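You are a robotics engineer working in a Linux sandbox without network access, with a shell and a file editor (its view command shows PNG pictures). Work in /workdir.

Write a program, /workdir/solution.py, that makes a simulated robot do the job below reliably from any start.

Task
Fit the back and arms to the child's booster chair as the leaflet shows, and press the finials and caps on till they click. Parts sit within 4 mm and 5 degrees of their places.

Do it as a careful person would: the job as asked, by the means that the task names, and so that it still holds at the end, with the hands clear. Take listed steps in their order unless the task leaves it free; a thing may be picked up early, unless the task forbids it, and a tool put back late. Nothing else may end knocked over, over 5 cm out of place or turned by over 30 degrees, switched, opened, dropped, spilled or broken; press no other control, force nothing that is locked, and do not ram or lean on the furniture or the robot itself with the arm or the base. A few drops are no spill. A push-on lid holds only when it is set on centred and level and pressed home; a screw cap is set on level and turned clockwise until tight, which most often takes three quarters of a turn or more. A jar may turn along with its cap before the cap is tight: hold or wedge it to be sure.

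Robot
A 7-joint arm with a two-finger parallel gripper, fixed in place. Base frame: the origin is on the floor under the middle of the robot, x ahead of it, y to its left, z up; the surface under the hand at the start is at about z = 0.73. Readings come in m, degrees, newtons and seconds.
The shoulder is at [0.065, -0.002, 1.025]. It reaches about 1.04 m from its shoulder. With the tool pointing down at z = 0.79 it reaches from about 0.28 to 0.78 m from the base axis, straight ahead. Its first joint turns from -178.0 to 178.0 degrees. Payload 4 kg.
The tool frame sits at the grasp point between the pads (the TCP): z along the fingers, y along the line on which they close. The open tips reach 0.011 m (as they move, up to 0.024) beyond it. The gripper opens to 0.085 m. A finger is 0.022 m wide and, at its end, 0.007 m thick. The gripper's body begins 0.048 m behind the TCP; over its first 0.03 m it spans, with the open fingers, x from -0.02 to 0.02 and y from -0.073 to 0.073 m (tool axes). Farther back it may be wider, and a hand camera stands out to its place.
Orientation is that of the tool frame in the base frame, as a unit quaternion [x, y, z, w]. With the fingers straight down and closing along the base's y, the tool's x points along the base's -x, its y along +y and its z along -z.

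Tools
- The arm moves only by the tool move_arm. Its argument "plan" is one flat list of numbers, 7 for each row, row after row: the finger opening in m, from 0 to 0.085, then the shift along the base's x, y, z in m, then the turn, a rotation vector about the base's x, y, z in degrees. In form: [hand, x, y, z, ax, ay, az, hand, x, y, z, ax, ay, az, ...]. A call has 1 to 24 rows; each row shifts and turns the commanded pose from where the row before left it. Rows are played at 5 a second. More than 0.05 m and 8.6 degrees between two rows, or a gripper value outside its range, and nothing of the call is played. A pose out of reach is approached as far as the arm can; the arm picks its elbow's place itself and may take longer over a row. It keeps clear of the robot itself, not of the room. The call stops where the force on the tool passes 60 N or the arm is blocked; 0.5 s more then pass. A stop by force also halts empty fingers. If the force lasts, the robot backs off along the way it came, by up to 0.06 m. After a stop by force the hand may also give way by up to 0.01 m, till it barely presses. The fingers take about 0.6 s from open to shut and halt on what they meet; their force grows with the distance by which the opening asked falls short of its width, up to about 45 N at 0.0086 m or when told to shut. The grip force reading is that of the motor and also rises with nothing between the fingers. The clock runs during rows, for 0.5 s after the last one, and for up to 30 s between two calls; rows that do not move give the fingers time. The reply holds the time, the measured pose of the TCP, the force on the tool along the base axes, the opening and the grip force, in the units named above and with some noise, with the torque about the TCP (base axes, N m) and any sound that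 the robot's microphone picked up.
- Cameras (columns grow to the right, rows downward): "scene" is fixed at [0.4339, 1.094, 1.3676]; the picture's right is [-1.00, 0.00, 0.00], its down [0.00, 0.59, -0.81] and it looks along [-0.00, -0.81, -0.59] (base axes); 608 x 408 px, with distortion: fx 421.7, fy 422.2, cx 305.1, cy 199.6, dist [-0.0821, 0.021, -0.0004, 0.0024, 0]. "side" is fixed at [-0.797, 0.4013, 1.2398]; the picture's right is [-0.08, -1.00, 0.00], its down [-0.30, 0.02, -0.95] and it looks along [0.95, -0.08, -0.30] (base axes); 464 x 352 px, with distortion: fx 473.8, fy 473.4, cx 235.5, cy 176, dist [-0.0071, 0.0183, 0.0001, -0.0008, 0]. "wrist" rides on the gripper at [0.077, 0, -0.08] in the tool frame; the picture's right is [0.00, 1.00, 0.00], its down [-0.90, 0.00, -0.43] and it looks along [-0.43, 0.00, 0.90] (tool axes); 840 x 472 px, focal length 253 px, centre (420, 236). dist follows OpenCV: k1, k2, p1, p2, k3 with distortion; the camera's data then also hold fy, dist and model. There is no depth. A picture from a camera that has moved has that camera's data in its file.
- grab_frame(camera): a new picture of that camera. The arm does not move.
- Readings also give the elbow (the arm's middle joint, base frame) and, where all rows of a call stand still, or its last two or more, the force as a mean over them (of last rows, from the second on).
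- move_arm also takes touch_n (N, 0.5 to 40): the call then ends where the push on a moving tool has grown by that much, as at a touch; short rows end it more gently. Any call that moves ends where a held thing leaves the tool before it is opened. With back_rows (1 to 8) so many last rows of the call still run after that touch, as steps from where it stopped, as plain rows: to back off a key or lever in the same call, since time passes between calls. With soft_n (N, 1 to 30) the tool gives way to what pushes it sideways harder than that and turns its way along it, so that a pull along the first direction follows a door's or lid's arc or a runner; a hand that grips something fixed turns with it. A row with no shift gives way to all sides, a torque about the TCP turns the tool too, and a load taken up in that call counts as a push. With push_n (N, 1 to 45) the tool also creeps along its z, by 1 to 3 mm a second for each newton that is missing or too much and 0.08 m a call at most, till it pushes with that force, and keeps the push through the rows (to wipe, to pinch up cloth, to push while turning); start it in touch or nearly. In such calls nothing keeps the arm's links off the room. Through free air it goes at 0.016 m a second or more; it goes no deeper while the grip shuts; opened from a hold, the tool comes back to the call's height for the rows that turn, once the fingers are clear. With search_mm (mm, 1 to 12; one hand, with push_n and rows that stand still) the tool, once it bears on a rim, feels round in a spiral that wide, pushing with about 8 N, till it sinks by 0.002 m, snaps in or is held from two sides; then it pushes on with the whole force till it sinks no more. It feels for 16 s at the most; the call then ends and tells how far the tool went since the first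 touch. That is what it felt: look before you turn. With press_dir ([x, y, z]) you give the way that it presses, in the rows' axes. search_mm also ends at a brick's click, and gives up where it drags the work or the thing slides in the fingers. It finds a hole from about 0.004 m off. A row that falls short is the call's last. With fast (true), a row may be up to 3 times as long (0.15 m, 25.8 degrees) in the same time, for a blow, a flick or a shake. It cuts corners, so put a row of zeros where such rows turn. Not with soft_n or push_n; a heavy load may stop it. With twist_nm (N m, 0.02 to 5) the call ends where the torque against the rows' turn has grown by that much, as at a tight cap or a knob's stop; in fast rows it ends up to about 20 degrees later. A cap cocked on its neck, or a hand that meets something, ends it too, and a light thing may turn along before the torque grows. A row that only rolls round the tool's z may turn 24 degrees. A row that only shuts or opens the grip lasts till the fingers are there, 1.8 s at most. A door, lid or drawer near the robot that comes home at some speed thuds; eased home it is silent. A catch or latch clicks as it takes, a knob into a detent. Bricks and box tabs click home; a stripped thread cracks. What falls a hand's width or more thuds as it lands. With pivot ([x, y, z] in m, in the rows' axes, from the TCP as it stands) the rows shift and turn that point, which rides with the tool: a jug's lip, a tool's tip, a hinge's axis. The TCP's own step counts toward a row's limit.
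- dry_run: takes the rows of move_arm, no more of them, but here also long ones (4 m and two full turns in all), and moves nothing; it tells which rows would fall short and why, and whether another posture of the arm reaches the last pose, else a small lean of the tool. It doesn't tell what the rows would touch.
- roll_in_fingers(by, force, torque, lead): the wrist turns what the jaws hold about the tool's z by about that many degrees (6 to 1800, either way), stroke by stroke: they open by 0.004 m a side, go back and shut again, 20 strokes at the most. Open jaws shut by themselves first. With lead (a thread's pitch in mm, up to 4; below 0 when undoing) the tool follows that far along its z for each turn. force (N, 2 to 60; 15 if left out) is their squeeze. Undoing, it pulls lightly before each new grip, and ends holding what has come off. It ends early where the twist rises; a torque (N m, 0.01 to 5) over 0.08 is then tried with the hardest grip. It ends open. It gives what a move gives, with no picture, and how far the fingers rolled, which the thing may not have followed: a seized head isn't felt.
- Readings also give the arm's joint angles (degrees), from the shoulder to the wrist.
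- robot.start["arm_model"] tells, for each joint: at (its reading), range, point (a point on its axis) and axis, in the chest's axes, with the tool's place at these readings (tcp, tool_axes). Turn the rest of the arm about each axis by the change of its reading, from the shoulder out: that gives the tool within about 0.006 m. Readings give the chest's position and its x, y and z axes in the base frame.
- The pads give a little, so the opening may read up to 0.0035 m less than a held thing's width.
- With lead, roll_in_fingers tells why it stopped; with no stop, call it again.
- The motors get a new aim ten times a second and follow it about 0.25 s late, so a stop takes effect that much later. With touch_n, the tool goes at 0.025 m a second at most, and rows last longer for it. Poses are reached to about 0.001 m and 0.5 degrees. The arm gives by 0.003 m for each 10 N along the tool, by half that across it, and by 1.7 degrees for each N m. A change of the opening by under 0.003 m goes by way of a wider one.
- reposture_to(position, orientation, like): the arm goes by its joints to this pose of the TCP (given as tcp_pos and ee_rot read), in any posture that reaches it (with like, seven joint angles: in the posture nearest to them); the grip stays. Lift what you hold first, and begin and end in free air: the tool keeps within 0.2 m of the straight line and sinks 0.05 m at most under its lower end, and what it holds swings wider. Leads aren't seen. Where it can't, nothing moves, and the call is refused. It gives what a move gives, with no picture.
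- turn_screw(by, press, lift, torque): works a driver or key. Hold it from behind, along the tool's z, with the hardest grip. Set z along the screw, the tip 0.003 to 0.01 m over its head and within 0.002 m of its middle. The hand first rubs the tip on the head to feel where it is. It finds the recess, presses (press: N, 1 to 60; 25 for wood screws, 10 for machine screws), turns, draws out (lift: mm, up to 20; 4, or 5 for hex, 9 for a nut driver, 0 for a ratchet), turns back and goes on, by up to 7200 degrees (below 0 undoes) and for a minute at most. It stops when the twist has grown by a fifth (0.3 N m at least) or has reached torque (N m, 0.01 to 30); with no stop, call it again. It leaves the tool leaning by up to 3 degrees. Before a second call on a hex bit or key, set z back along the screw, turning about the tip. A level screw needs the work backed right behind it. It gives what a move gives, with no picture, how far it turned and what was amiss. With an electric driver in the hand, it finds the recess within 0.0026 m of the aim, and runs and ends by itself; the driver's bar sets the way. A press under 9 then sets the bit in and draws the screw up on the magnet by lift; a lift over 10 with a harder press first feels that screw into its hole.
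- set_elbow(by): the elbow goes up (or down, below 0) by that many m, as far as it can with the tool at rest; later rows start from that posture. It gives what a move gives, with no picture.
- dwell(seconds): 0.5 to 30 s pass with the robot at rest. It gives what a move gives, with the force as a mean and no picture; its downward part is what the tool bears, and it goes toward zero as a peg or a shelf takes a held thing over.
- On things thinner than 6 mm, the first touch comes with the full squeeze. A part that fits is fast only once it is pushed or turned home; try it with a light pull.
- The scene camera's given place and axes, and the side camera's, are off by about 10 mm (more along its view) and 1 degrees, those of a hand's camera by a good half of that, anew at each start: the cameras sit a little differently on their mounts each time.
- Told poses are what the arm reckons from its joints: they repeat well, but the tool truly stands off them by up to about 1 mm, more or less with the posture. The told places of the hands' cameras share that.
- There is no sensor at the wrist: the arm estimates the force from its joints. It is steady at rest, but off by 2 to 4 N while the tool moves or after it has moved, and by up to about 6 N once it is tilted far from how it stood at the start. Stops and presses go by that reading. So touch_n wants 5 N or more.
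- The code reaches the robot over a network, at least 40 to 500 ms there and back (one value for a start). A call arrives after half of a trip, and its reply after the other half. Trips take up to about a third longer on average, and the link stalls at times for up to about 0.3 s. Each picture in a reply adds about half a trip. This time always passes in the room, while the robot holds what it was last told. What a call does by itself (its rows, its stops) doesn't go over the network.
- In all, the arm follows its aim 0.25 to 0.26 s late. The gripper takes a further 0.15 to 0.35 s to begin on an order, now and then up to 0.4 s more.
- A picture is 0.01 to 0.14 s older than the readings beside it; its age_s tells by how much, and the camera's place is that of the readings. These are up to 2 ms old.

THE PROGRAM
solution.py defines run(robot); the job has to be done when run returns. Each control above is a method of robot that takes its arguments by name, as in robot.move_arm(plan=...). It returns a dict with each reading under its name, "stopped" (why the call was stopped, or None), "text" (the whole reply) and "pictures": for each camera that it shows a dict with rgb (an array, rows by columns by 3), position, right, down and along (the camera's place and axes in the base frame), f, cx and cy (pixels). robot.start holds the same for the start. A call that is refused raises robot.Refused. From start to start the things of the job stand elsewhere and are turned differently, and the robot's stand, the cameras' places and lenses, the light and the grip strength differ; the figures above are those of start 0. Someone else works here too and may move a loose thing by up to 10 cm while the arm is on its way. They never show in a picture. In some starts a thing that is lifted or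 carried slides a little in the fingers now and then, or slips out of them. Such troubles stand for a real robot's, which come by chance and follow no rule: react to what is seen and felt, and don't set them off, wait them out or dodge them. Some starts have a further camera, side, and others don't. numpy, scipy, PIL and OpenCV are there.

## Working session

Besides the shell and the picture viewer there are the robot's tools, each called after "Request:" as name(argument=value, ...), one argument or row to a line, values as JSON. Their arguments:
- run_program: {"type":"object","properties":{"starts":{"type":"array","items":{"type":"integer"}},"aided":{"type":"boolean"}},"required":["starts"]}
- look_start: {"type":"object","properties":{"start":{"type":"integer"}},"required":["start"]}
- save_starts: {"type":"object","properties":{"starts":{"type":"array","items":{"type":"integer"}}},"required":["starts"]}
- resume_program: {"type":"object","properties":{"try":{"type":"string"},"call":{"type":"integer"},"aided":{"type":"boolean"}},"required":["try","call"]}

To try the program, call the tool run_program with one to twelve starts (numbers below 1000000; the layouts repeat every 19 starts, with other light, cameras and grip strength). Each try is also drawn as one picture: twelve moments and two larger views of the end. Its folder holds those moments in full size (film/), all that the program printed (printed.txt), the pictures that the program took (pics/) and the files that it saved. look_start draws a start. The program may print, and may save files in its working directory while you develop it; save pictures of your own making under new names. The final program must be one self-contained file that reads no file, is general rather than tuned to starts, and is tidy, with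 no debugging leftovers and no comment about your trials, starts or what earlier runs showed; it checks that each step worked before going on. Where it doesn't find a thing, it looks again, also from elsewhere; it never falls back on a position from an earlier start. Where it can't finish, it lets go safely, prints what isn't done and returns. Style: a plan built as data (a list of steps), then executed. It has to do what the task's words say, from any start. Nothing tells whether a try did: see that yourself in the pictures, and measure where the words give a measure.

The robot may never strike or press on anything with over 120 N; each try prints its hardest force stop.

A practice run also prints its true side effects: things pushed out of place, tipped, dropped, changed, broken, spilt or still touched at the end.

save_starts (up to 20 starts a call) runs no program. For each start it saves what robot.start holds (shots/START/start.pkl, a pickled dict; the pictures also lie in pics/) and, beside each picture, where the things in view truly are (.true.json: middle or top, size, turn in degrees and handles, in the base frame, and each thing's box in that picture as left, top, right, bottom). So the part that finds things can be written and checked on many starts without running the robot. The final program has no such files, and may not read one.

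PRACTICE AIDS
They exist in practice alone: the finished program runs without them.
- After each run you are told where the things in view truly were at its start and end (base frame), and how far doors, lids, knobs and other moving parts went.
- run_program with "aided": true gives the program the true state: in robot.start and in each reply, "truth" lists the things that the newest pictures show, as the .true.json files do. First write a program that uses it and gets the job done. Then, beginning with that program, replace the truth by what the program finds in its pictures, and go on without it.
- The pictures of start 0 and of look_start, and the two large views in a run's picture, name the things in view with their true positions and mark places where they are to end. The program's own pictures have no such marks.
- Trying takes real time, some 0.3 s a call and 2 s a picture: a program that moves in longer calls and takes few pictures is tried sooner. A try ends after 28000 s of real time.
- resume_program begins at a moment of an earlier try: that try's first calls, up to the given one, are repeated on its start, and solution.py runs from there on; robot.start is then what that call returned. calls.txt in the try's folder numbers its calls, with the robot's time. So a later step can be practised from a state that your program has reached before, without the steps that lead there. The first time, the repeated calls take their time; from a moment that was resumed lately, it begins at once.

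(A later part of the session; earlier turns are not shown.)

```bash
cd /workdir; cat src/c_parts.py src/d_view.py
```

```text
# --------------------------------------------------------------------------- the kit

TABLE, RACK_TOP, SEAT_TOP = 0.73, 0.755, 0.776
POST_FOOT = [(-20, 4.5), (-18, 6), (0, 6), (0.01, 9.6), (4, 10.4), (9, 10.9), (14, 8.2), (22, 10.8), (31, 11.4),
             (38, 11.3), (52, 9.7), (63, 8.3), (68, 10.5), (74.99, 11.9)]
LEANS, ACROSS = (0, 10, -10, 20, -20, 30), (90, -90, 70, -70)


def lying(height, tilt=0.0):
    """A turned part on its side, its lower end toward x; height (mm) is that of its origin."""
    return Pose([0, 0, height * MM], turn([0, -90 - tilt, 0]))


def peg(name, profile, grip, waist, pose):
    shape = Lathe(WHITE, profile)
    signs = [(pose([0, 0, z]), pose([0, side * (shape.radius(z) + 0.009), z]), 3 * PALE)
             for z in np.linspace(0, shape.z[-1] - 0.008, 12) for side in (-1, 1)]
    return Kind(name, [shape], rests=[Rest(signs, 360, pose)], stages=(40, 23.5),
                grips=[Grip(*grip, LEANS + (-30, -45, -60)), Grip(*waist, ACROSS, rough=True)])


def knob(name, shape, grip, tint):
    signs = sign(tint, grip[0], grip[0], grip[1], 7, 10, count=8)
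    return Kind(name, [shape], rests=[Rest(signs, 0)], stages=(28, 16), shade=0.5,
                grips=[Grip(*grip, LEANS), Grip(*grip, LEANS[:3], (-7, 7), rough=True)])


BACK_POST = peg("back post", POST_FOOT + [(75, 7.6), (151, 7.6), (151.01, 5), (192.5, 5), (197, 2.6)],
                (15, 145, 10), (15, 95, 8), lying(11.1, -0.6))
ARM_POST = peg("arm post", POST_FOOT + [(75, 5), (95.6, 5), (99.6, 2.7)], (10, 87, 8), (22.6, 35, 8), lying(11.1, -0.6))
SPINDLE = peg("spindle", [(-20, 3), (-18, 4), (0, 4.1), (18, 5.9), (30, 6.8), (55, 7.1), (70, 6.8), (110, 5.3), (145, 4.1),
                          (152, 4), (162.7, 1.8)], (9.2, 136, 10), (14, 58, 8), lying(8, 1))
FINIAL = knob("finial", Lathe(RED, [(0, 7.6), (2, 9.6), (5, 10.6), (10, 11.1), (14, 10.7), (17, 9.6), (19.5, 7.3), (21, 3.5)]),
              (22, 10, 7), 2.5 * RED)
CAP = knob("cap", Lathe(DARK, [(0, 10.4), (12, 10.5), (15, 9), (16.5, 4)]), (21, 9, 6), 1.8 * DARK)
BOARD = Slab(LIGHT, 195, 29.3, 0, 11.7, 9.4)
ARMREST = Kind("armrest", [BOARD], [Hole(81.7, 0, 12, 15.2), Hole(-68.1, 0, 12, 10.2)],
               [Rest(sign(3 * LIGHT, 195, 29, 12, 6, 6, count=40), 180)],
               [Grip(30, 6, 4, LEANS, (5, 20, -12, -30, -50), (0, 180)),
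                Grip(30, 6, 4, LEANS + (40,), (50, 75, -75), (0, 180), rough=True)],
               hooks(BOARD, 10, (90, 270)), (0,), (138, 126, 85, 29), 0.5)
RAIL = Kind("crest rail", [Slab(RED, 248.5, 19, 1.2, 33.5, 5.7, solid=True)], [Hole(x, 0, 34, 9.7) for x in (-108, 108)],
            [Rest(sign(2.5 * RED, 249, 19, 24, 8, 16, count=40), 180)],
            [Grip(20, 22, 10, LEANS, (0, 25, -25, -50), rolls=(0, 14, -14)), Grip(20, 22, 10, LEANS, (-70, -100), rough=True)],
            spins=(0, 180), stages=(62, 50, 16), shade=0.5)
PLANK, CUSHION = Slab(LIGHT, 258.4, 228.3, -46, -1, 16), Slab(PALE, 174.3, 168.3, 0, 10, 5, (0, -18.1), solid=True)
SEAT = Kind("seat", [PLANK, CUSHION],
            [Hole(36 * i, 92, 0, 15 if abs(i) == 3 else 12) for i in range(-3, 4)] + [Hole(x, -58, 0, 15) for x in (-108, 108)],
            [Rest(sign(2.5 * PALE, 172, 171, 8, 12, 12), 90)],
            hooks=hooks(CUSHION, 8.5, range(0, 360, 90)) + hooks(PLANK, 32, range(0, 360, 90)))
RACK = Kind("rack", [Slab(None, 237, 84, -25, 0, 2)])

# The parts in the leaflet's order, each with its place in the seat's axes.
CHAIR = [(kind, Pose.flat(np.array([x, y, z]) * MM, yaw)) for kind, row, y, z, yaw in [
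    (BACK_POST, (-108, 108), 92, 0, 0), (ARM_POST, (-108, 108), -58, 0, 0), (ARMREST, (-108, 108), 10.2, 75, 90),
    (SPINDLE, (0, -36, 36, -72, 72), 92, 0, 0), (RAIL, (0,), 92, 151, 0),
    (FINIAL, (-108, 108), 92, 185, 0), (CAP, (-108, 108), -58, 87, 0)] for x in row]
PEGS, KNOBS = (BACK_POST, ARM_POST, SPINDLE), (FINIAL, CAP)
RACK_HOLES = [(kind, Pose([x * MM, y * MM, 0])) for kind, x, y in [
    (BACK_POST, 100, 24), (BACK_POST, 100, -24), (ARM_POST, -100, 24), (ARM_POST, -100, -24),
    (SPINDLE, 50, 24), (SPINDLE, 0, 24), (SPINDLE, -50, -24), (SPINDLE, 0, -24), (SPINDLE, 50, -24)]]


def rack_signs(filled):
    """Pale pegs at the holes that are filled, dark mouths at the others, on a greenish board."""
    signs = sign(-8 * RED, 237, 84, 0, 8, 12, count=12)
    for (_, place), full in zip(RACK_HOLES, filled):
        if full:
            signs += [s for z in (24, 56) for s in sign(3 * PALE, 10, 10, z, 5, 17, place.p[:2] / MM, 3)]
        else:
            signs += sign(2 * DARK, 10, 10, 0, 5, 9, place.p[:2] / MM, 4)
    return signs


# --------------------------------------------------------------------------- pictures

class View:
    """A picture with its colours relative to the table's wood, and the camera that took it."""

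    def __init__(self, picture, mount=np.zeros(6), tool=None, gap=0.0):
        axes = np.column_stack([picture["right"], picture["down"], picture["along"]])
        self.told = Pose(picture["position"], Rotation.from_matrix(axes).as_matrix())
        self.pose = self.told.nudged(mount)
        self.focal = np.array([picture["f"], picture.get("fy", picture["f"])], float)
        self.middle = np.array([picture["cx"], picture["cy"]], float) - 0.5
        self.dist = np.array(picture["dist"], float) if "dist" in picture else None
        self.tool = tool
        rgb = cv2.GaussianBlur(np.asarray(picture["rgb"], np.float32), (0, 0), 0.8)
        self.colour = rgb / self.wood(rgb[::4, ::4].reshape(-1, 3))
        self.slopes = [cv2.Sobel(np.log(self.colour + 0.15), cv2.CV_32F, *d, ksize=1) / 2 for d in ((1, 0), (0, 1))]
        self.free = np.ones(rgb.shape[:2], np.float32)
        if tool is not None:
            balls = tool.carry(hand_balls(gap)) + [0, 0, 0, 0.001 if mount.any() else 0.005]
            balls = balls[np.linalg.norm(balls[:, :3] - self.pose.p, axis=1) > balls[:, 3] + 0.02]
            grid = np.stack(np.meshgrid(*[np.arange(1.5, n, 4) for n in rgb.shape[1::-1]]), -1)
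            covered = behind(balls, self.pose.p, self.pose.p + self.rays(grid))
            self.free = cv2.resize(1 - covered.astype(np.float32), rgb.shape[1::-1])

    @staticmethod
    def wood(colours):
        r, g, b = (colours + 4).T
        orange = (r > 50) & (r > 1.4 * b) & (r > 1.1 * g) & (r < 1.8 * g) & (g > 1.1 * b)
        return np.median(colours[orange] if orange.sum() > 50 else colours, axis=0).astype(np.float32) + 1

    def pixels(self, points):
        c = self.pose.local(points)
        xy = c[..., :2] / np.maximum(c[..., 2:], 1e-3)
        if self.dist is not None:
            k1, k2, p1, p2, k3 = self.dist
            x, y = xy[..., 0], xy[..., 1]
            r2 = np.minimum(x * x + y * y, 1.5)
            xy = xy * (1 + r2 * (k1 + r2 * (k2 + r2 * k3)))[..., None] + np.stack(
                [2 * p1 * x * y + p2 * (r2 + 2 * x * x), p1 * (r2 + 2 * y * y) + 2 * p2 * x * y], -1)
        return xy * self.focal + self.middle

    def rays(self, pixels):
        xy = (np.asarray(pixels, float) - self.middle) / self.focal
        return np.concatenate([xy, np.ones(xy.shape[:-1] + (1,))], -1) @ self.pose.R.T

    @staticmethod
    def sample(image, pixels, outside=cv2.BORDER_CONSTANT):
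        flat = np.clip(pixels, -1e4, 1e4).reshape(-1, 2).astype(np.float32)
        grid = np.concatenate([flat, np.zeros((512 - len(flat) % 512, 2), np.float32)]).reshape(-1, 512, 2)
        values = cv2.remap(image, grid, None, cv2.INTER_LINEAR, borderMode=outside)
        return values.reshape((-1,) + image.shape[2:])[:len(flat)].reshape(pixels.shape[:-1] + image.shape[2:])

    def shows(self, pixels):
        return self.sample(self.free, pixels) > 0.99

    def colours(self, points):
        """The colours at these places, and whether each is in sight."""
        pixels = self.pixels(points)
        return self.sample(self.colour, pixels), self.shows(pixels)

    def outline(self, kind, pose, hidden, floor):
        """The points of a part's outline that are in sight, with their normals, tints and pixels."""
        points, normals, tints = kind.edges(pose.local(self.pose.p))
        points, normals = pose(points), normals @ pose.R.T
        pixels = self.pixels(points)
        keep = np.zeros(len(points), bool)
        keep[np.unique(np.round(pixels / 2), axis=0, return_index=True)[1]] = True
        keep &= self.shows(pixels) & (points[:, 2] > floor)
        if hidden is not None and len(hidden):
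            keep &= ~behind(hidden, self.pose.p, points)
        return points[keep], normals[keep], tints[keep], pixels[keep]

    def fall(self, places, normals, tints, shade):
        """How fast the tint falls off outward at places beside each outline point; by shade, any edge counts too."""
        (right, down), (x, y) = (self.sample(slope, places) for slope in self.slopes), unit((normals @ self.pose.R)[:, :2]).T[..., None, None]
        over, along = right * x + down * y, right * y - down * x
        fall = np.maximum(-dot(over, tints[:, None]), 0) + shade * np.maximum(abs(over @ LIGHT) - abs(along @ LIGHT), 0)
        return fall * self.shows(places)

    def rate(self, kind, pose, others, hidden, shade):
        """For other poses close to this one, how clear an edge lies under each outline point (0 to 1)."""
        points, normals, tints, _ = self.outline(kind, pose, hidden, 0.0)
        moved = np.einsum("oij,pj->poi", others.R, pose.local(points)) + others.p
        return np.clip(self.fall(self.pixels(moved), normals, tints, shade) / 0.07, 0, 1)

    def match(self, kind, pose, reach, hidden, floor, shade):
        """Looks across the outline of a part for its edges.

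        Gives for each outline point in sight its place, the pixels that it moves for a step along each
        base axis, the pixels to the edge found, how clear that edge is (0 to 1) and the pixels searched."""
        points, normals, tints, pixels = self.outline(kind, pose, hidden, floor)
        across = (normals @ self.pose.R)[:, :2]
        scale = self.focal[0] / self.pose.local(points)[:, 2] / np.maximum(norm(across), 0.2)
        span, steps = np.clip(reach * scale, 2.0, 20.0), np.linspace(-1, 1, 33)
        fall = self.fall(pixels[:, None] + unit(across)[:, None] * np.outer(span, steps)[..., None], normals, tints, shade)
        peak = (fall[:, 1:-1] >= fall[:, :-2]) & (fall[:, 1:-1] > fall[:, 2:])
        best = (np.minimum(fall[:, 1:-1], 0.25) * peak * (1 - 0.6 * steps[1:-1] ** 2)).argmax(1)
        a, b, c = (fall[np.arange(len(fall)), best + i] for i in range(3))
        offset = (steps[best + 1] + np.clip((c - a) / np.maximum(4 * b - 2 * a - 2 * c, 1e-6), -0.5, 0.5) / 16) * span
        clear = np.clip((b - 0.02) / 0.05, 0, 1) * peak[np.arange(len(fall)), best]
        return points, normals * scale[:, None], offset, clear, span


class Fit:
    """The pose at which a part's outline lies on the edges in some views.

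    doubt is how far the guess may be off along and about the axes of frame (m, degrees), by default
    the part's own; with mount, the camera's place on the hand is put right as well."""

    def __init__(self, kind, guess, views, doubt, reach=0.006, hidden=None, floor=0.0, mount=None, frame=None, shade=0.0):
        self.pose, self.frame, self.mount = guess, frame or guess, mount
        place = self.frame.inverse() * guess
        doubt = np.r_[doubt, np.zeros(6) if mount is None else [0.006] * 3 + [0.7] * 3]
        moved = np.r_[np.zeros(6), np.zeros(6) if mount is None else mount]
        for reach in (*np.geomspace(reach, 0.0012, 5), 0.0012):
            found = [self.rows(kind, view, reach, hidden, floor, shade) for view in views]
            rows, offset, clear, span = (np.concatenate(column) for column in zip(*found))
            upright = np.minimum(abs(rows[:, :3] @ self.frame.R[2]) * MM, 1.0) ** 2
            rows, prior = rows * doubt, moved / np.where(doubt > 0, doubt, 1)
            step, left = np.zeros(12), offset
            for width in (1.0, 0.5, 0.3, 0.25):
                weight = clear / (1 + (left / (width * span)) ** 2) ** 2
                info = rows.T @ (rows * weight[:, None]) + np.eye(12)
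                step = np.linalg.solve(info, rows.T @ (weight * offset) - prior)
                left = offset - rows @ step
            moved = moved + step * doubt
            self.frame = self.frame.nudged(step[:6] * doubt[:6])
            self.pose = self.frame * place
            if mount is not None:
                self.mount = moved[6:]
                for view in views:
                    view.pose = view.told.nudged(self.mount)
        self.count, found = len(left), clear * (abs(left) < np.maximum(0.5 * span, 1.0))
        self.support = found.sum() / max(self.count, 20)
        self.ends = found @ upright / (upright.sum() + 2)
        self.spread = np.sqrt(np.diag(np.linalg.inv(info)))[:6] * doubt[:6]

    def rows(self, kind, view, *how):
        points, push, *rest = view.match(kind, self.pose, *how)
        rows = [np.hstack([push @ frame.R, np.radians(np.cross(points - frame.p, push)) @ frame.R]) * sign
                for frame, sign in ((self.frame, 1), (view.pose, -1))]
        return np.hstack(rows), *rest


class Chart:
    """What some views show on level planes, on a square grid."""

    def __init__(self, views, middle, half, cell):
        self.views, self.cell, self.corner, self.layers = views, cell, np.asarray(middle[:2], float) - half, {}
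        steps = np.arange(int(2 * half / cell) + 1) * cell
        self.xy = np.stack(np.meshgrid(steps, steps), -1) + self.corner

    def points(self, z):
        return np.dstack([self.xy, np.full(self.xy.shape[:2], z)])

    def read(self, grid, points):
        return View.sample(grid, (points[..., :2] - self.corner) / self.cell, cv2.BORDER_REPLICATE)

    def stack(self, z):
        """The log colours in each view, NaN where it shows nothing."""
        seen = [view.colours(self.points(z)) for view in self.views]
        return np.array([np.where(shown[..., None], np.log((c + 0.15) / 1.15), np.nan) for c, shown in seen], np.float32)

    def layer(self, z):
        """The median over the views; the table's colour where none shows anything."""
        key = round(z / 0.004)
        if key not in self.layers:
            stack = np.sort(self.stack(z), axis=0)
            count = np.isfinite(stack).sum(0, keepdims=True)
            middle = sum(np.take_along_axis(stack, np.maximum(i, 0), 0)[0] for i in ((count - 1) // 2, count // 2)) / 2
            self.layers[key] = np.nan_to_num(middle)
        return self.layers[key]

    def search(self, signs, period, z, allowed=True, most=4):
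        """The level poses at height z where the signs show best, as (score up to 1, pose)."""
        pad = int(max(norm(outer[:2]) for _, outer, _ in signs) / self.cell) + 2
        size, planes = len(self.xy), {}

        def shifted(point, tint, R):
            key = (round(point[2] / 0.004), *tint)
            if key not in planes:
                planes[key] = np.pad(self.layer(z + point[2]) @ tint.astype(np.float32), pad, "edge")
            x, y = pad + np.round((R @ point)[:2] / self.cell).astype(int)
            return planes[key][y:y + size, x:x + size]

        best, yaws = np.zeros((size, size), np.float32), np.zeros((size, size))
        for yaw in np.arange(0, max(period, 1), 4.0):
            R = turn([0, 0, yaw])
            score = sum(np.clip(shifted(a, tint, R) - shifted(b, tint, R), -0.5, 1) for a, b, tint in signs) / len(signs)
            yaws[score > best] = yaw
            best = np.maximum(best, score)
        best, found = best * allowed, []
        while len(found) < most and best.max() > 0.3:
            at = np.unravel_index(cv2.GaussianBlur(best, (3, 3), 0).argmax(), best.shape)
            found.append((float(best[at]), Pose.flat(at_height(self.xy[at], z), yaws[at])))
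            best[np.linalg.norm(self.xy - self.xy[at], axis=-1) < 0.02] = 0
        return found
```

```bash
cd /workdir; cat src/e_arm.py src/f_world.py
```

```text
# --------------------------------------------------------------------------- the arm

class Kinematics:
    """The arm as shoulder, elbow and wrist, with the elbow straight up."""

    def __init__(self, start):
        model = start["arm_model"]
        points = np.array(model["point"]) + start["chest position"]
        self.shoulder = at_height(points[0], points[1][2])
        self.upper = norm(points[3] - points[1])
        self.fore = norm(points[5] - points[3])
        self.tool = norm(np.array(model["tcp"]) + start["chest position"] - points[5])

    def outward(self, p):
        return bearing(p - self.shoulder)

    def polar(self, pose):
        """A tool pose as bearing and radius from the shoulder, height, yaw from that bearing, pitch and roll."""
        yaw, roll, pitch = Rotation.from_matrix(pose.R @ DOWN).as_euler("ZXY", degrees=True)
        out = self.outward(pose.p)
        return np.array([out, apart(pose.p, self.shoulder), pose.p[2], wrap(yaw - out), -pitch, -roll])

    def pose(self, polar):
        out, radius, z, yaw, pitch, roll = np.array(polar, float).T
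        place = at_height(self.shoulder, 0) + radius[..., None] * heading(out)
        return Pose(place, hand(out + yaw, pitch, roll)).raised(z)

    def wrist(self, pose):
        return pose.p - self.tool * pose.R[..., 2] - self.shoulder

    def joints(self, pose):
        z, w, a, b = pose.R[..., 2], self.wrist(pose), self.upper, self.fore
        bend = np.arccos(np.clip((dot(w, w) - a * a - b * b) / (2 * a * b), -1, 1))
        lift = np.arctan2(norm(w[..., :2]), w[..., 2]) - np.arctan2(b * np.sin(bend), a + b * np.cos(bend))
        out, left, slope = heading(bearing(w)), heading(bearing(w) + 90), (lift + bend)[..., None]
        along, under = np.sin(slope) * out + np.cos(slope) * UP, np.cos(slope) * out - np.sin(slope) * UP
        swivel = np.arctan2(-dot(z, left), dot(z, under))
        hinge = np.cos(swivel)[..., None] * left + np.sin(swivel)[..., None] * under
        spin = np.arctan2(dot(pose.R[..., 0], hinge), -dot(pose.R[..., 1], hinge))
        tilt = np.arccos(np.clip(dot(z, along), -1, 1))
        return np.array([bearing(w), *np.degrees([lift, 0 * lift, bend, swivel, tilt, spin])])

    def slack(self, pose):
        """How far the pose is from the nearest limit: 1 or more is easy, under 0 is not to be tried."""
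        q, spare = self.joints(pose), self.upper + self.fore - 0.008 - norm(self.wrist(pose))
        return np.min([spare / 0.03, (138 - q[3]) / 10, (q[5] - 12) / 12, (112 - q[5]) / 8,
                       (100 - abs(q[4])) / 30, (174 - abs(q[6])) / 15], axis=0)


class Arm:
    """Straight moves of the tool, with the commanded pose (aim) kept in step with the robot's."""

    def __init__(self, robot):
        self.robot, self.kin, self.reply = robot, Kinematics(robot.start), robot.start
        self.aim, self.opening, self.clicks, self.laden = self.pose, min(self.gap, 0.085), 0, False

    @property
    def pose(self):
        return Pose(self.reply["tcp_pos"], Rotation.from_quat(self.reply["ee_rot"]).as_matrix())

    @property
    def force(self):
        return np.array(self.reply.get("mean force", self.reply["force"]), float)

    @property
    def gap(self):
        return self.reply["finger_gap"]

    def play(self, rows, **options):
        """Plays rows of (shift, turn); gives why it stopped early, or None."""
        for i in range(0, len(rows), 24):
            plan = [float(v) for row in rows[i:i + 24] for v in (self.opening, *row)]
            self.reply = self.robot.move_arm(plan=plan, **options)
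            self.clicks += any(line.startswith("heard") and ("snap" in line or "click" in line) for line in self.reply["text"].splitlines())
            stop = self.reply["stopped"] or next((key for key in self.reply if key.startswith("out of reach")), None)
            if stop:
                self.aim = self.pose
            if self.laden and self.gap < 0.003:
                raise Slipped("the part slipped out of the fingers")
            if stop:
                return stop
        return None

    def rows_through(self, poses, step, swing):
        rows = []
        for pose in poses:
            shift, rotation = pose.p - self.aim.p, turn_between(self.aim.R, pose.R)
            count = int(max(1, np.ceil(norm(shift) / step), np.ceil(norm(rotation) / swing)))
            rows += [np.r_[shift, rotation] / count] * count
            self.aim = pose
        return rows

    def move(self, *poses, step=0.049):
        stop = self.play(self.rows_through(poses, step, 8.5))
        if stop:
            raise Trouble(f"a move ended early ({stop})")

    def feel(self, *poses, newtons=8.0, step=0.004):
        """Moves slowly through the poses; True if it touched something on the way."""
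        return self.play(self.rows_through(poses, step, 2.0), touch_n=newtons) is not None

    def grip(self, opening):
        self.opening, self.laden = float(opening), False
        self.play([np.zeros(6)])

    def picture(self, camera="wrist"):
        return self.robot.grab_frame(camera=camera)["pictures"][camera]

    def raise_elbow(self):
        """Brings the elbow back up if it has wandered to one side."""
        left = heading(bearing(self.kin.wrist(self.pose)) + 90)
        if abs((self.reply["elbow"] - self.kin.shoulder) @ left) > 0.08:
            self.reply = self.robot.set_elbow(by=0.15)
            self.aim = self.pose

    def face(self, outward):
        """Draws the hand in, swings it to that side and only there unwinds the joints."""
        now = self.kin.polar(self.aim)
        self.move(self.kin.pose([now[0], 0.33, 1.07, *now[3:]]))
        self.raise_elbow()
        self.move(*self.kin.pose([[now[0] + a, 0.33, 1.07, *now[3:]] for a in np.linspace(0, wrap(outward - now[0]), 6)]))
        pose = self.kin.pose([outward, 0.33, 1.07, 0, 0, 0])
        self.reply = self.robot.reposture_to(position=pose.p.tolist(), like=self.kin.joints(pose).tolist(),
                                             orientation=Rotation.from_matrix(pose.R).as_quat().tolist())
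        self.aim = self.pose if self.reply["stopped"] else pose


# --------------------------------------------------------------------------- what is where

SLIDE = np.array([0.006, 0.006, 0, 0, 0, 3.0])
SETTLED = np.array([0.004, 0.004, 0.0007, 0.15, 0.15, 2.0])
LEANING = np.array([0.0003, 0.0003, 0.0005, 1.0, 1.0, 0])


class Thing:
    """A part; one that sits in or on a host moves with it."""

    def __init__(self, kind, pose, host=None):
        self.kind, self.fitted = kind, False
        self.put(pose, host)

    def put(self, pose, host=None):
        self.host, self.place = host, host.pose.inverse() * pose if host else pose

    @property
    def pose(self):
        return self.host.pose * self.place if self.host else self.place

    @property
    def balls(self):
        return self.pose.carry(self.kind.balls)

    def bounds(self, margin=0.0):
        balls = self.balls
        return (balls[:, :3] - balls[:, 3:]).min(0) - margin, (balls[:, :3] + balls[:, 3:]).max(0) + margin

    def distance(self, points):
        return self.kind.distance(self.pose.local(points))


class Assembly:
    """The seat with the parts fitted to it, as one shape in the seat's axes."""

    def __init__(self, parts):
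        self.members, self.found = [(SEAT, Pose())] + [(part.kind, part.place) for part in parts], None

    def edges(self, eye):
        if self.found is None:
            found = []
            for kind, place in self.members:
                points, normals, tints = kind.edges(place.local(eye))
                others = [at.carry(other.balls) for other, at in self.members[1:] if at is not place] + [np.zeros((0, 4))]
                keep = ~behind(np.vstack(others), eye, place(points)) & ((kind is SEAT) | (place(points)[:, 2] > 0.002))
                found.append((place(points)[keep], normals[keep] @ place.R.T, tints[keep]))
            self.found = [np.vstack(column) for column in zip(*found)]
        return self.found


def disc(radius):
    return cv2.getStructuringElement(cv2.MORPH_ELLIPSE, (2 * radius + 1,) * 2)


class Ground:
    """The table: its edges, the low clutter on it, and what stands in the way beyond the work."""

    def __init__(self, views, things, shoulder):
        seat = things[0].pose.p
        self.chart = chart = Chart(views, seat, 0.7, 0.004)
        stack, middle = chart.stack(TABLE), chart.layer(TABLE + 0.01)
        known = np.min([t.distance(chart.points(TABLE + 0.005)) for t in things], axis=0)
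        pale, offset = np.where(stack.mean(-1) > -0.9, stack @ PALE, np.inf).min(0), chart.xy - seat[:2]
        seen = np.isfinite(pale)
        pale = np.clip(pale - np.median(pale[seen & (norm(offset) < 0.25)]), 0, 0.3) * (known > 0.02)

        def border(angle, cells):
            """The sharpest end of the wood across this direction, as (sharpness, angle, distance)."""
            bins = np.clip(offset[cells] @ heading(angle)[:2] / chart.cell + 0.5, 0, 170).astype(int)
            profile = np.bincount(bins, pale[cells], 171) / (np.bincount(bins, minlength=171) + 5)
            step = np.correlate(profile, np.array([-1, -1, -1, -3, -3, -3, 3, 3, 3, 1, 1, 1]) / 12)[20:]
            return step.max(), angle, (step.argmax() + 25.5) * chart.cell

        near = seen & (norm(offset) < 0.5)
        _, facing, depth = max(border(bearing(shoulder - seat) + a, near) for a in np.arange(-50, 50, 1.0))
        inland, walled = depth - offset @ heading(facing)[:2], np.full(pale.shape, 1.0)
        strip = seen & (inland > 0.01) & (inland < 0.4)
        for side in (-90, 90):
            _, angle, length = border(facing + side, strip)
            within = length - offset @ heading(angle)[:2]
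            if (pale[strip & (within < -0.01)] > 0.1).mean() > 0.85:
                walled = np.minimum(walled, within)
        on_table, shade = (inland > 0.01) & (walled > 0.01) & (known > 0.012), middle.mean(-1)
        dark = shade - cv2.medianBlur(np.uint8(np.clip(100 * shade + 128, 0, 255)), 75) / 100 + 1.28 < -0.3
        clutter = self.patches(on_table & dark & (abs(middle @ RED - 0.17) < 0.12) & (pale < 0.29), 2, 0.012) & (known > 0.022)
        foreign = self.patches(on_table & seen & (pale > 0.17) & (shade > -0.5) & (inland > 0.1) & ~clutter, 6, 0.008)
        out = chart.xy - shoulder[:2]
        radius, sector, begins = norm(out), (bearing(out) + 180).astype(int), np.full(361, np.inf)
        np.minimum.at(begins, sector[foreign], radius[foreign])
        self.clutter, self.wall = self.signed(clutter), np.minimum(walled, self.signed(radius >= begins[sector])).astype(np.float32)
        self.edge = np.minimum(inland, self.wall).astype(np.float32)

    def patches(self, cells, spur, area):
        """The large patches that these cells form, with gaps filled in and specks and spurs left out."""
        cells, filled = cells.astype(np.uint8), np.zeros(cells.shape, np.uint8)
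        for operation, radius in ((cv2.MORPH_OPEN, 1), (cv2.MORPH_CLOSE, 7), (cv2.MORPH_OPEN, spur)):
            cells = cv2.morphologyEx(cells, operation, disc(radius))
        for contour in cv2.findContours(cells, cv2.RETR_EXTERNAL, cv2.CHAIN_APPROX_SIMPLE)[0]:
            if cv2.contourArea(contour) * self.chart.cell ** 2 > area:
                cv2.fillPoly(filled, [contour], 1)
        return filled > 0

    def signed(self, cells):
        """Distance to these cells, below zero within them."""
        outside, inside = (cv2.distanceTransform(m.astype(np.uint8), cv2.DIST_L2, 5) for m in (~cells, cells))
        return (np.minimum(outside, 250) - inside - np.sign(outside - inside) / 2) * np.float32(self.chart.cell)

    def distance(self, points):
        wall, clutter = (self.chart.read(grid, points) for grid in (self.wall, self.clutter))
        height = points[..., 2] - TABLE
        return np.min([wall + 0.012, height, np.hypot(np.maximum(clutter, 0), np.maximum(height - 0.02, 0))], axis=0)

    def inland(self, points):
        """How far these places are from the table's edge and from clutter."""
        return np.minimum(self.chart.read(self.edge, points), self.chart.read(self.clutter, points))


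class World:
    def __init__(self):
        self.things, self.mount = [], np.zeros(6)
        self.seat = self.rack = self.ground = None

    def all(self, kind):
        return [t for t in self.things if t.kind is kind]

    def guests(self, host):
        return [t for t in self.things if t.host is host]

    def spare(self, kind=None):
        """The parts that are still to be fitted."""
        return [t for t in self.things if t.kind.grips and not t.fitted and kind in (None, t.kind)]

    def standing_at(self, pose):
        return next((t for t in self.things if t.kind.grips and norm(t.pose.p - pose.p) < 0.008), None)

    @contextmanager
    def imagining(self, things):
        self.things += things
        try:
            yield
        finally:
            self.things = [t for t in self.things if t not in things]

    def gaps(self, balls, gaps, ignoring):
        points = balls[..., :3]
        for thing in self.things:
            if thing not in ignoring:
                low, high = thing.bounds(0.09)
                near = ((points > low) & (points < high)).all(-1)
                gaps[near] = np.minimum(gaps[near], thing.distance(points[near]))
        return np.minimum((gaps - balls[..., 3]).min(-1), 0.04)

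    def clearance(self, balls, ignoring=()):
        """The least gap between the balls (last axis but one) and anything else."""
        return self.gaps(balls, self.ground.distance(balls[..., :3]), ignoring)

    def room(self, balls, ignoring=()):
        """The same for balls that lie on the table, with its edge counted in."""
        return self.gaps(balls, self.ground.inland(balls[..., :3]), ignoring)

    def floor(self, points):
        """The height of the table, the rack or the seat under these places."""
        heights = np.full(points.shape[:-1], TABLE)
        for thing, slab in ((self.rack, RACK.solids[0]), (self.seat, PLANK), (self.seat, CUSHION)):
            over = (abs(thing.pose.local(points) - slab.middle)[..., :2] < slab.half[:2] + 0.002).all(-1)
            heights[over] = thing.pose.p[2] + slab.middle[2] + slab.half[2] + 0.001
        return heights

    def hiders(self, *ignoring):
        return np.vstack([t.balls for t in self.things if t not in ignoring] + [np.zeros((0, 4))])

    def fit(self, thing, views, doubt=SLIDE, reach=0.006, guess=None, shade=0.0):
        guess = guess or thing.pose
        sunk = thing.kind in PEGS and thing.host is not None
        return Fit(thing.kind, guess, views, doubt * np.r_[np.ones(5), not thing.kind.round], reach,
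                   self.hiders(thing, thing.host), guess.p[2] + 0.002 if sunk else 0.0, shade=shade)

    def fit_chair(self, view, *ignoring):
        parts = [t for t in self.things if t.fitted and t not in ignoring]
        return Fit(Assembly(parts), self.seat.pose, [view], SETTLED, 0.005, self.hiders(self.seat, *parts))

    def find_seat(self, chart):
        fits = []
        for _, cushion in chart.search(*SEAT.rests[0][:2], SEAT_TOP, most=2):
            for quarter in range(4):
                guess = cushion.nudged([0, 0, 0, 0, 0, 90 * quarter]).nudged([0, 0.018, 0, 0, 0, 0])
                fits.append(Fit(SEAT, guess, chart.views, 2 * SLIDE, 0.012, mount=None if self.mount.any() else self.mount))
                for view in chart.views:
                    view.pose = view.told.nudged(self.mount)
        best = max(fits, key=lambda fit: fit.support, default=None)
        if best is None or best.support < 0.5:
            return False
        if self.seat is None:
            self.seat = Thing(SEAT, best.pose)
            self.things.append(self.seat)
        self.seat.put(best.pose)
        return True

    def calibrate(self, views):
        """Puts the wrist camera's place right, so that all views agree on the seat."""
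        for reach in (0.015, 0.005):
            fit = Fit(SEAT, self.seat.pose, views, 2 * SLIDE, reach, mount=self.mount)
            self.mount = fit.mount
            self.seat.put(fit.pose)
        return fit.support > 0.6

    def find_rack(self, chart):
        """Finds the rack by the pegs that still stand in it."""
        if self.rack is None:
            self.rack = Thing(RACK, Pose())
            self.things += [self.rack] + [Thing(kind, place, self.rack) for kind, place in RACK_HOLES]
        before = self.rack.pose
        signs = rack_signs([self.standing_at(before * place) for _, place in RACK_HOLES])
        for _, guess in chart.search(signs, 360, RACK_TOP, self.seat.distance(chart.points(RACK_TOP)) > 0.03, 3):
            self.rack.put(guess)
            if self.fit_rack(chart.views, 0.008) > 0.4 and self.fit_rack(chart.views, 0.004) > 0.5:
                return True
        self.rack.put(before)
        return False

    def fit_rack(self, views, reach):
        pegs = self.guests(self.rack)
        fits = [self.fit(peg, views, reach=reach) for peg in pegs]
        weights = np.array([fit.support for fit in fits]) ** 2 + 1e-6
        known, seen = (np.array([complex(*item.pose.p[:2]) for item in items]) for items in (pegs, fits))
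        a, b = np.average(known, weights=weights), np.average(seen, weights=weights)
        angle = np.angle(np.sum(weights * (seen - b) * np.conj(known - a)) + 1e-4, deg=True)
        pose = self.rack.pose.turned(turn([0, 0, angle]), np.array([a.real, a.imag, 0]))
        self.rack.put(pose.shifted([(b - a).real, (b - a).imag, 0]))
        return np.mean([fit.support for fit in fits])

    def settle(self, kind, guess, views):
        """Of the level shifts and turns near the guess, the one that fits the views best, as (score, pose)."""
        steps, hidden = np.arange(-14, 15, 2) * MM, self.hiders()
        x, y, yaw = (v.ravel() for v in np.meshgrid(steps, steps, (0,) if kind in KNOBS else (-3, -1.5, 0, 1.5, 3)))
        turns, middle = Pose.flat(np.column_stack([x, y, 0 * x]), yaw), Pose(guess(kind.balls[:, :3].mean(0)))
        poses = middle * turns * (middle.inverse() * guess)
        clear = np.vstack([view.rate(kind, guess, poses, hidden, 0.0) for view in views])
        scores = clear.sum(0) / (len(clear) + 20)
        return scores.max(), poses[scores.argmax()]

    def find_loose(self, kind, chart, z=TABLE):
        """The best place for one more part of this kind, lying as it should; None if there is none."""
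        places, rest = chart.points(z + 0.012), kind.rests[0]
        allowed = (np.min([t.distance(places) for t in self.things], axis=0) > 0.008) & (self.ground.inland(places) > -0.012)
        found = [self.settle(kind, guess.nudged([0, 0, 0, 0, 0, yaw]) * rest.pose, chart.views)
                 for _, guess in chart.search(rest.signs, rest.period, z, allowed, 16 if kind in KNOBS else 8)
                 for yaw in range(0, 360, rest.period or 360)]
        fits = [self.fit(Thing(kind, pose), chart.views, reach=0.003) for _, pose in sorted(found, key=lambda f: -f[0])[:3]]
        best = max(fits, key=lambda fit: fit.support, default=None)
        return best.pose if best and best.support > 0.68 else None

    def missing(self):
        kinds = [kind for kind, _ in CHAIR]
        return [kind for kind in (RAIL, ARMREST, FINIAL, CAP, *PEGS) for _ in range(kinds.count(kind) - len(self.all(kind)))]

    def take_stock(self, views):
        """Checks all that may have moved against these views, and looks for the parts that are missing."""
        chart = Chart(views, self.seat.pose.p, 0.52, 0.004)
        fit = self.fit(self.seat, views, 2 * SLIDE, 0.008)
        if fit.support > 0.6:
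            self.seat.put(fit.pose)
        elif not self.find_seat(chart):
            raise Trouble("the seat was not found")
        if self.guests(self.rack) and self.fit_rack(views, 0.004) < 0.5:
            self.find_rack(chart)
        for thing in self.spare():
            if thing.host is None:
                fit = self.fit(thing, views, reach=0.004)
                if fit.support > 0.6:
                    thing.put(fit.pose)
                elif fit.count > 30:
                    self.things.remove(thing)
        for kind in self.missing():
            pose = kind not in PEGS and self.find_loose(kind, chart)
            if pose:
                self.things.append(Thing(kind, pose))
```

```bash
cd /workdir; cat src/g_plan.py
```

```text
# --------------------------------------------------------------------------- choosing grasps and ways

TIP_GAP = 0.0015
DETOURS = np.array([(reach * np.sin(a), reach * np.cos(a), rise) for rise in (0, 0.025, 0.06, 0.1, 0.15, 0.2, 0.26)
                    for reach, count in ((0, 1), (0.05, 8), (0.12, 8), (0.22, 8)) for a in np.arange(count) * np.pi / 4])[1:]


# A way to move a thing: where it lands, and the tool in its axes before and after the fingers shut.
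Choice = namedtuple("Choice", "cost thing target grasp hold grip", defaults=[None] * 5)
NO_WAY = Choice(np.inf)


def cheapest(choices):
    return min(choices, key=lambda choice: choice.cost, default=NO_WAY)


class Planner:
    def __init__(self, world, kin):
        self.world, self.kin = world, kin

    def strain(self, poses, rise):
        """How awkward these tool poses are for the arm, also when raised; infinite if out of reach."""
        slack = np.minimum(self.kin.slack(poses), self.kin.slack(poses.raised(rise)))
        strain = 3 * (1 - np.minimum(slack, 1)) ** 2 + (self.kin.joints(poses)[6] / 130) ** 2 + 9 * (1 + poses.R[..., 2, 2])
        return np.where(slack > 0, strain, np.inf)

    def cost(self, poses, opening, rise, ignoring=(), wanted=True):
        """The strain, and how tight it is for the open hand on its way down to these poses."""
        cost, body = np.where(wanted, self.strain(poses, rise), np.inf), hand_balls(opening)
        body, fine = body[body[:, 2] < fingertip(opening) - 0.01], np.isfinite(cost)
        if fine.any():
            gaps = np.min([self.world.clearance(poses[fine].raised(dz).carry(body), ignoring) for dz in (0, 0.02, 0.04, 0.065)], 0)
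            cost[fine] += np.where(gaps > 0.002, (np.maximum(0.01 - gaps, 0) / 0.003) ** 2, np.inf)
        return cost

    def over_floor(self, poses, grip):
        """These tool poses, lifted till the fingertips clear what is under them."""
        tips = [[x, y, fingertip(grip.width), 0] for x in (-0.011, 0.011) for y in np.array([-0.5, 0.5]) * (grip.opening + 0.01)]
        tips = poses.carry(np.array(tips))[..., :3]
        lift = np.maximum((self.world.floor(tips) + TIP_GAP - tips[..., 2]).max(-1), 0)
        return poses.shifted(lift[..., None] * (UP - poses.R[..., 2, 1:2] * poses.R[..., 1]))

    def picks(self, thing, rough=False):
        """The ways to take the thing as it lies: for each grip, their costs and the tool in the thing's axes."""
        picks = []
        for grip in thing.kind.grips:
            if rough or not grip.rough:
                aimed = thing.pose * thing.kind.spins[None] * grip.grasps[:, None]
                poses, slope = self.over_floor(aimed, grip), abs(aimed.R[..., 2, :])
                bite = slope @ [0.011, -grip.width / 2, fingertip(grip.width) - grip.depth] - (poses.p - aimed.p)[..., 2]
                costs = self.cost(poses, grip.opening, 0.05, wanted=(bite > 0.002) & (slope[..., 1] < 0.27))
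                costs += grip.costs[:, None] + 40 * slope[..., 1] ** 2
                ways = np.nonzero(costs.min(1) < np.inf)[0]
                best = ways, costs[ways].argmin(1)
                grasps = thing.pose.inverse() * poses[best]
                holds = thing.kind.spins[best[1]] * grip.holds[ways]
                holds = holds.shifted((poses.p - aimed.p)[best] @ thing.pose.R)
                picks += [(grip, costs[best], grasps, holds)] * bool(len(ways))
        return picks

    def choose(self, thing, picks, target, rise):
        """The best of the picks for setting the thing down at the target."""
        choices, spins, foot = [], thing.kind.spins, target(thing.kind.balls[:8, :3]) + 0.022 * UP
        hiders = self.world.hiders(thing, self.world.seat) + [0, 0, 0, 0.002]
        for grip, costs, grasps, holds in picks:
            poses = target * spins[None] * holds[:, None]
            lifted = self.over_floor(poses, grip)
            level = (abs(poses.R[..., 2, 1]) < 0.27) & (norm(lifted.p - poses.p) < 0.006)
            costs = costs[:, None] + self.cost(lifted, grip.opening, rise, [thing], level) + 40 * poses.R[..., 2, 1] ** 2
            for at in zip(*np.nonzero(costs < costs.min() + 4)):
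                costs[at] += 4 * behind(hiders, poses[at](CAMERA), foot).mean()
            way, spin = np.unravel_index(costs.argmin(), costs.shape)
            choices.append(Choice(costs.min(), thing, target * spins[spin], grasps[way], holds[way], grip))
        return cheapest(choices)

    def direct(self, thing, target):
        """The best way to bring the thing straight to its place on the chair."""
        return self.choose(thing, self.picks(thing), target, thing.kind.stages[0])

    def free_spots(self, thing, rest):
        """Poses with room round them at which the thing may lie, the handiest first."""
        yaws = (0,) if thing.kind.round and rest.pose.lean < 1 else range(0, 360, 30)
        side, radius, yaw = (v.ravel() for v in np.meshgrid(np.arange(-60, 61, 3), np.arange(0.38, 0.69, 0.025), yaws))
        side = side + self.kin.outward(self.world.seat.pose.p)
        middle = rest.pose(thing.kind.balls[:, :3].mean(0)) * [1, 1, 0]
        spots = Pose.flat(at_height(self.kin.shoulder, TABLE) + radius[:, None] * heading(side), side + yaw)
        poses = spots * rest.pose.shifted(-middle)
        room = self.world.room(poses.carry(thing.kind.balls), [thing])
        costs = apart(spots.p, thing.balls[:, :3].mean(0)) / 0.1 + (0.04 - room) / 0.005 + abs(radius - 0.55) / 0.1
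        order = [i for i in np.argsort(costs) if room[i] > 0.012]
        while order:
            yield poses[order[0]]
            order = [i for i in order if apart(spots.p[i], spots.p[order[0]]) > 0.05 or yaw[i] != yaw[order[0]]]

    def parking(self, thing, picks, target):
        """The best way to set the thing down on the table so that it can go on from there to the target."""
        choices, before = [], (thing.pose, thing.host)
        for rest in thing.kind.rests[:bool(picks)]:
            for _, spot in zip(range(60), self.free_spots(thing, rest)):
                choice = self.choose(thing, picks, spot, 0.03)
                if choice.cost < np.inf:
                    thing.put(spot)
                    onward = self.direct(thing, target).cost
                    thing.put(*before)
                    choices.append(choice._replace(cost=choice.cost + min(onward, 40) + len(choices) / 4))
                    if len(choices) > 4 * cheapest(choices).cost - 8:
                        break
        return cheapest(choices)

    def pulling(self, thing, length):
        """The best way to hook the thing and draw it this far toward the robot, or as far as there is room."""
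        world, choices, inward = self.world, [], unit((self.kin.shoulder - thing.pose.p) * [1, 1, 0])
        others = [t for t in world.things if t is thing or (thing.kind is SEAT and t.host is None and t.kind.grips)]
        for hook in thing.kind.hooks:
            tool = thing.pose * hook
            outline = np.pad(thing.pose(thing.kind.solids[0].rim) * [1, 1, 0] + (TABLE + 0.008) * UP, ((0, 0), (0, 1)))
            for swerve in (0, 8, -8, 16, -16):
                way = -heading(bearing(tool.R[:, 0]) + swerve)
                if way @ inward > 0.6:
                    shifts = np.outer(np.arange(0, length / (way @ inward) + 0.005, 0.005), way)
                    costs = self.cost(Pose.flat(shifts, 0 * shifts[:, 0]) * tool, HOOK_OPENING, 0.05, [thing])
                    outlines = outline + np.pad(shifts, ((0, 0), (0, 1)))[:, None]
                    room = world.gaps(outlines, np.ones(outlines.shape[:2]), others)
                    overhang = -world.ground.chart.read(world.ground.edge, outlines).min(1)
                    wanted = min(room[0], 0.006 if thing.kind is SEAT else 0.035)
                    free = np.cumprod(np.isfinite(costs) & (room >= wanted) & (overhang < 0.01)).sum()
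                    if free > 2:
                        cost = costs[:free].max() + (swerve / 12) ** 2 + (len(shifts) - free) + 4 * (hook.p[2] < -0.01)
                        choices.append(Choice(cost, thing, thing.pose.shifted(shifts[free - 1]), hook))
        return cheapest(choices)

    def too_far(self):
        """How much nearer the seat has to be for the arm to reach all its places."""
        seat = self.world.seat.pose
        for length in np.arange(0, 0.25, 0.005):
            nearer = seat.shifted(-length * heading(self.kin.outward(seat.p)))
            tools = [(nearer * place * kind.spins[None] * kind.grips[0].holds[:, None], kind.stages[0]) for kind, place in CHAIR]
            if all(self.kin.slack(poses.raised(rise))[(poses.R[..., 2, 2] < -0.93)].max() > 0.15 for poses, rise in tools):
                return length
        return 0.0


class Route:
    """The quickest clear way for the hand (body, as balls) from start to goal, by up to two detour points.

    Its legs are straight in polar poses; rows are shorter where it is tight."""

    def __init__(self, world, kin, start, goal, body, ignoring=()):
        self.world, self.kin, self.body, self.ignoring = world, kin, body, ignoring
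        self.ends = gather([start, goal])
        self.gaps, self.least = world.clearance(self.ends.carry(body), ignoring), min(0.0, *kin.slack(self.ends)) - 0.01
        first, last = kin.polar(start), kin.polar(goal)
        for self.margin in (0.016, 0.007):
            for stops in self.ways(first, last):
                legs = [self.leg(a, b) for a, b in zip(stops, stops[1:])]
                if all(legs):
                    self.rows = [pose for leg in legs for pose in leg + leg[-1:]][:-1]
                    return
        raise Trouble("there is no clear way")

    def ways(self, first, last):
        """The stops of ways that look clear at a few places, the quickest first."""
        yield [first, last]
        a, b = self.detours(first), self.detours(last)
        out, home = (self.length(end, vias) + 1.5 * (np.arange(len(vias)) > 0) for end, vias in ((first, a), (last, b)))
        order = np.argsort(out[:, None] + self.length(a[:, None], b[None]) + home, axis=None)
        for batch in range(0, min(len(order), 6000), 150):
            pairs = np.column_stack(np.unravel_index(order[batch:batch + 150], (len(a), len(b))))
            for i, j in pairs[self.looks_clear(a[pairs[:, 0]], b[pairs[:, 1]])]:
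                yield [first] + [a[i]] * bool(i) + [b[j]] * bool(j) + [last]

    def detours(self, end):
        """One end of the way and the points round it; the hand leans outward where it has to for reach."""
        kin, vias = self.kin, end + np.pad(DETOURS * [np.degrees(1 / end[1]), 1, 1], ((0, 0), (0, 3)))
        for _ in range(4):
            vias[norm(kin.wrist(kin.pose(vias))) > kin.upper + kin.fore - 0.015, 4:] += 7 * heading(end[3])[:2]
        return np.vstack([end, vias[self.looks_clear(np.tile(end, (len(vias), 1)), vias)]])

    def looks_clear(self, a, b):
        left = np.arange(len(a))
        for share in (0.5, 0.2, 0.8, 1.0, 0.35, 0.65, 0.1, 0.9):
            if len(left):
                left = left[self.room(a[left] + share * (b[left] - a[left])) >= 0]
        return left

    def room(self, polars):
        """The clearance at these poses; below zero where it is less than is wanted there."""
        poses = self.kin.pose(polars)
        wanted = np.minimum(self.margin, (self.gaps - 0.002 + 0.15 * norm(poses.p[:, None] - self.ends.p)).min(1))
        clear = self.world.clearance(poses.carry(self.body), self.ignoring)
        return np.where((clear >= wanted) & (self.kin.slack(poses) > self.least), np.maximum(clear, 0), -1)

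    @staticmethod
    def length(a, b):
        """How many rows a leg takes at full speed."""
        d, radius = b - a, (a[..., 1] + b[..., 1]) / 2
        shift = np.hypot(np.radians(d[..., 0]) * radius, norm(d[..., 1:3]))
        return np.maximum(shift / 0.046, np.hypot(d[..., 0] + d[..., 3], norm(d[..., 4:])) / 8.0)

    def leg(self, a, b):
        rows = self.length(a, b)
        shares = np.linspace(0, 1, int(5 * rows) + 2)
        clear = self.room(a + np.outer(shares, b - a))
        if clear.min() < 0:
            return None
        pace = np.cumsum(np.r_[0, np.maximum(1, 0.025 / np.maximum(clear[1:], 0.006))]) * shares[1] * rows
        shares = np.interp(np.linspace(0, pace[-1], int(pace[-1]) + 2)[1:], pace, shares)
        return list(self.kin.pose(a + np.outer(shares, b - a)))
```

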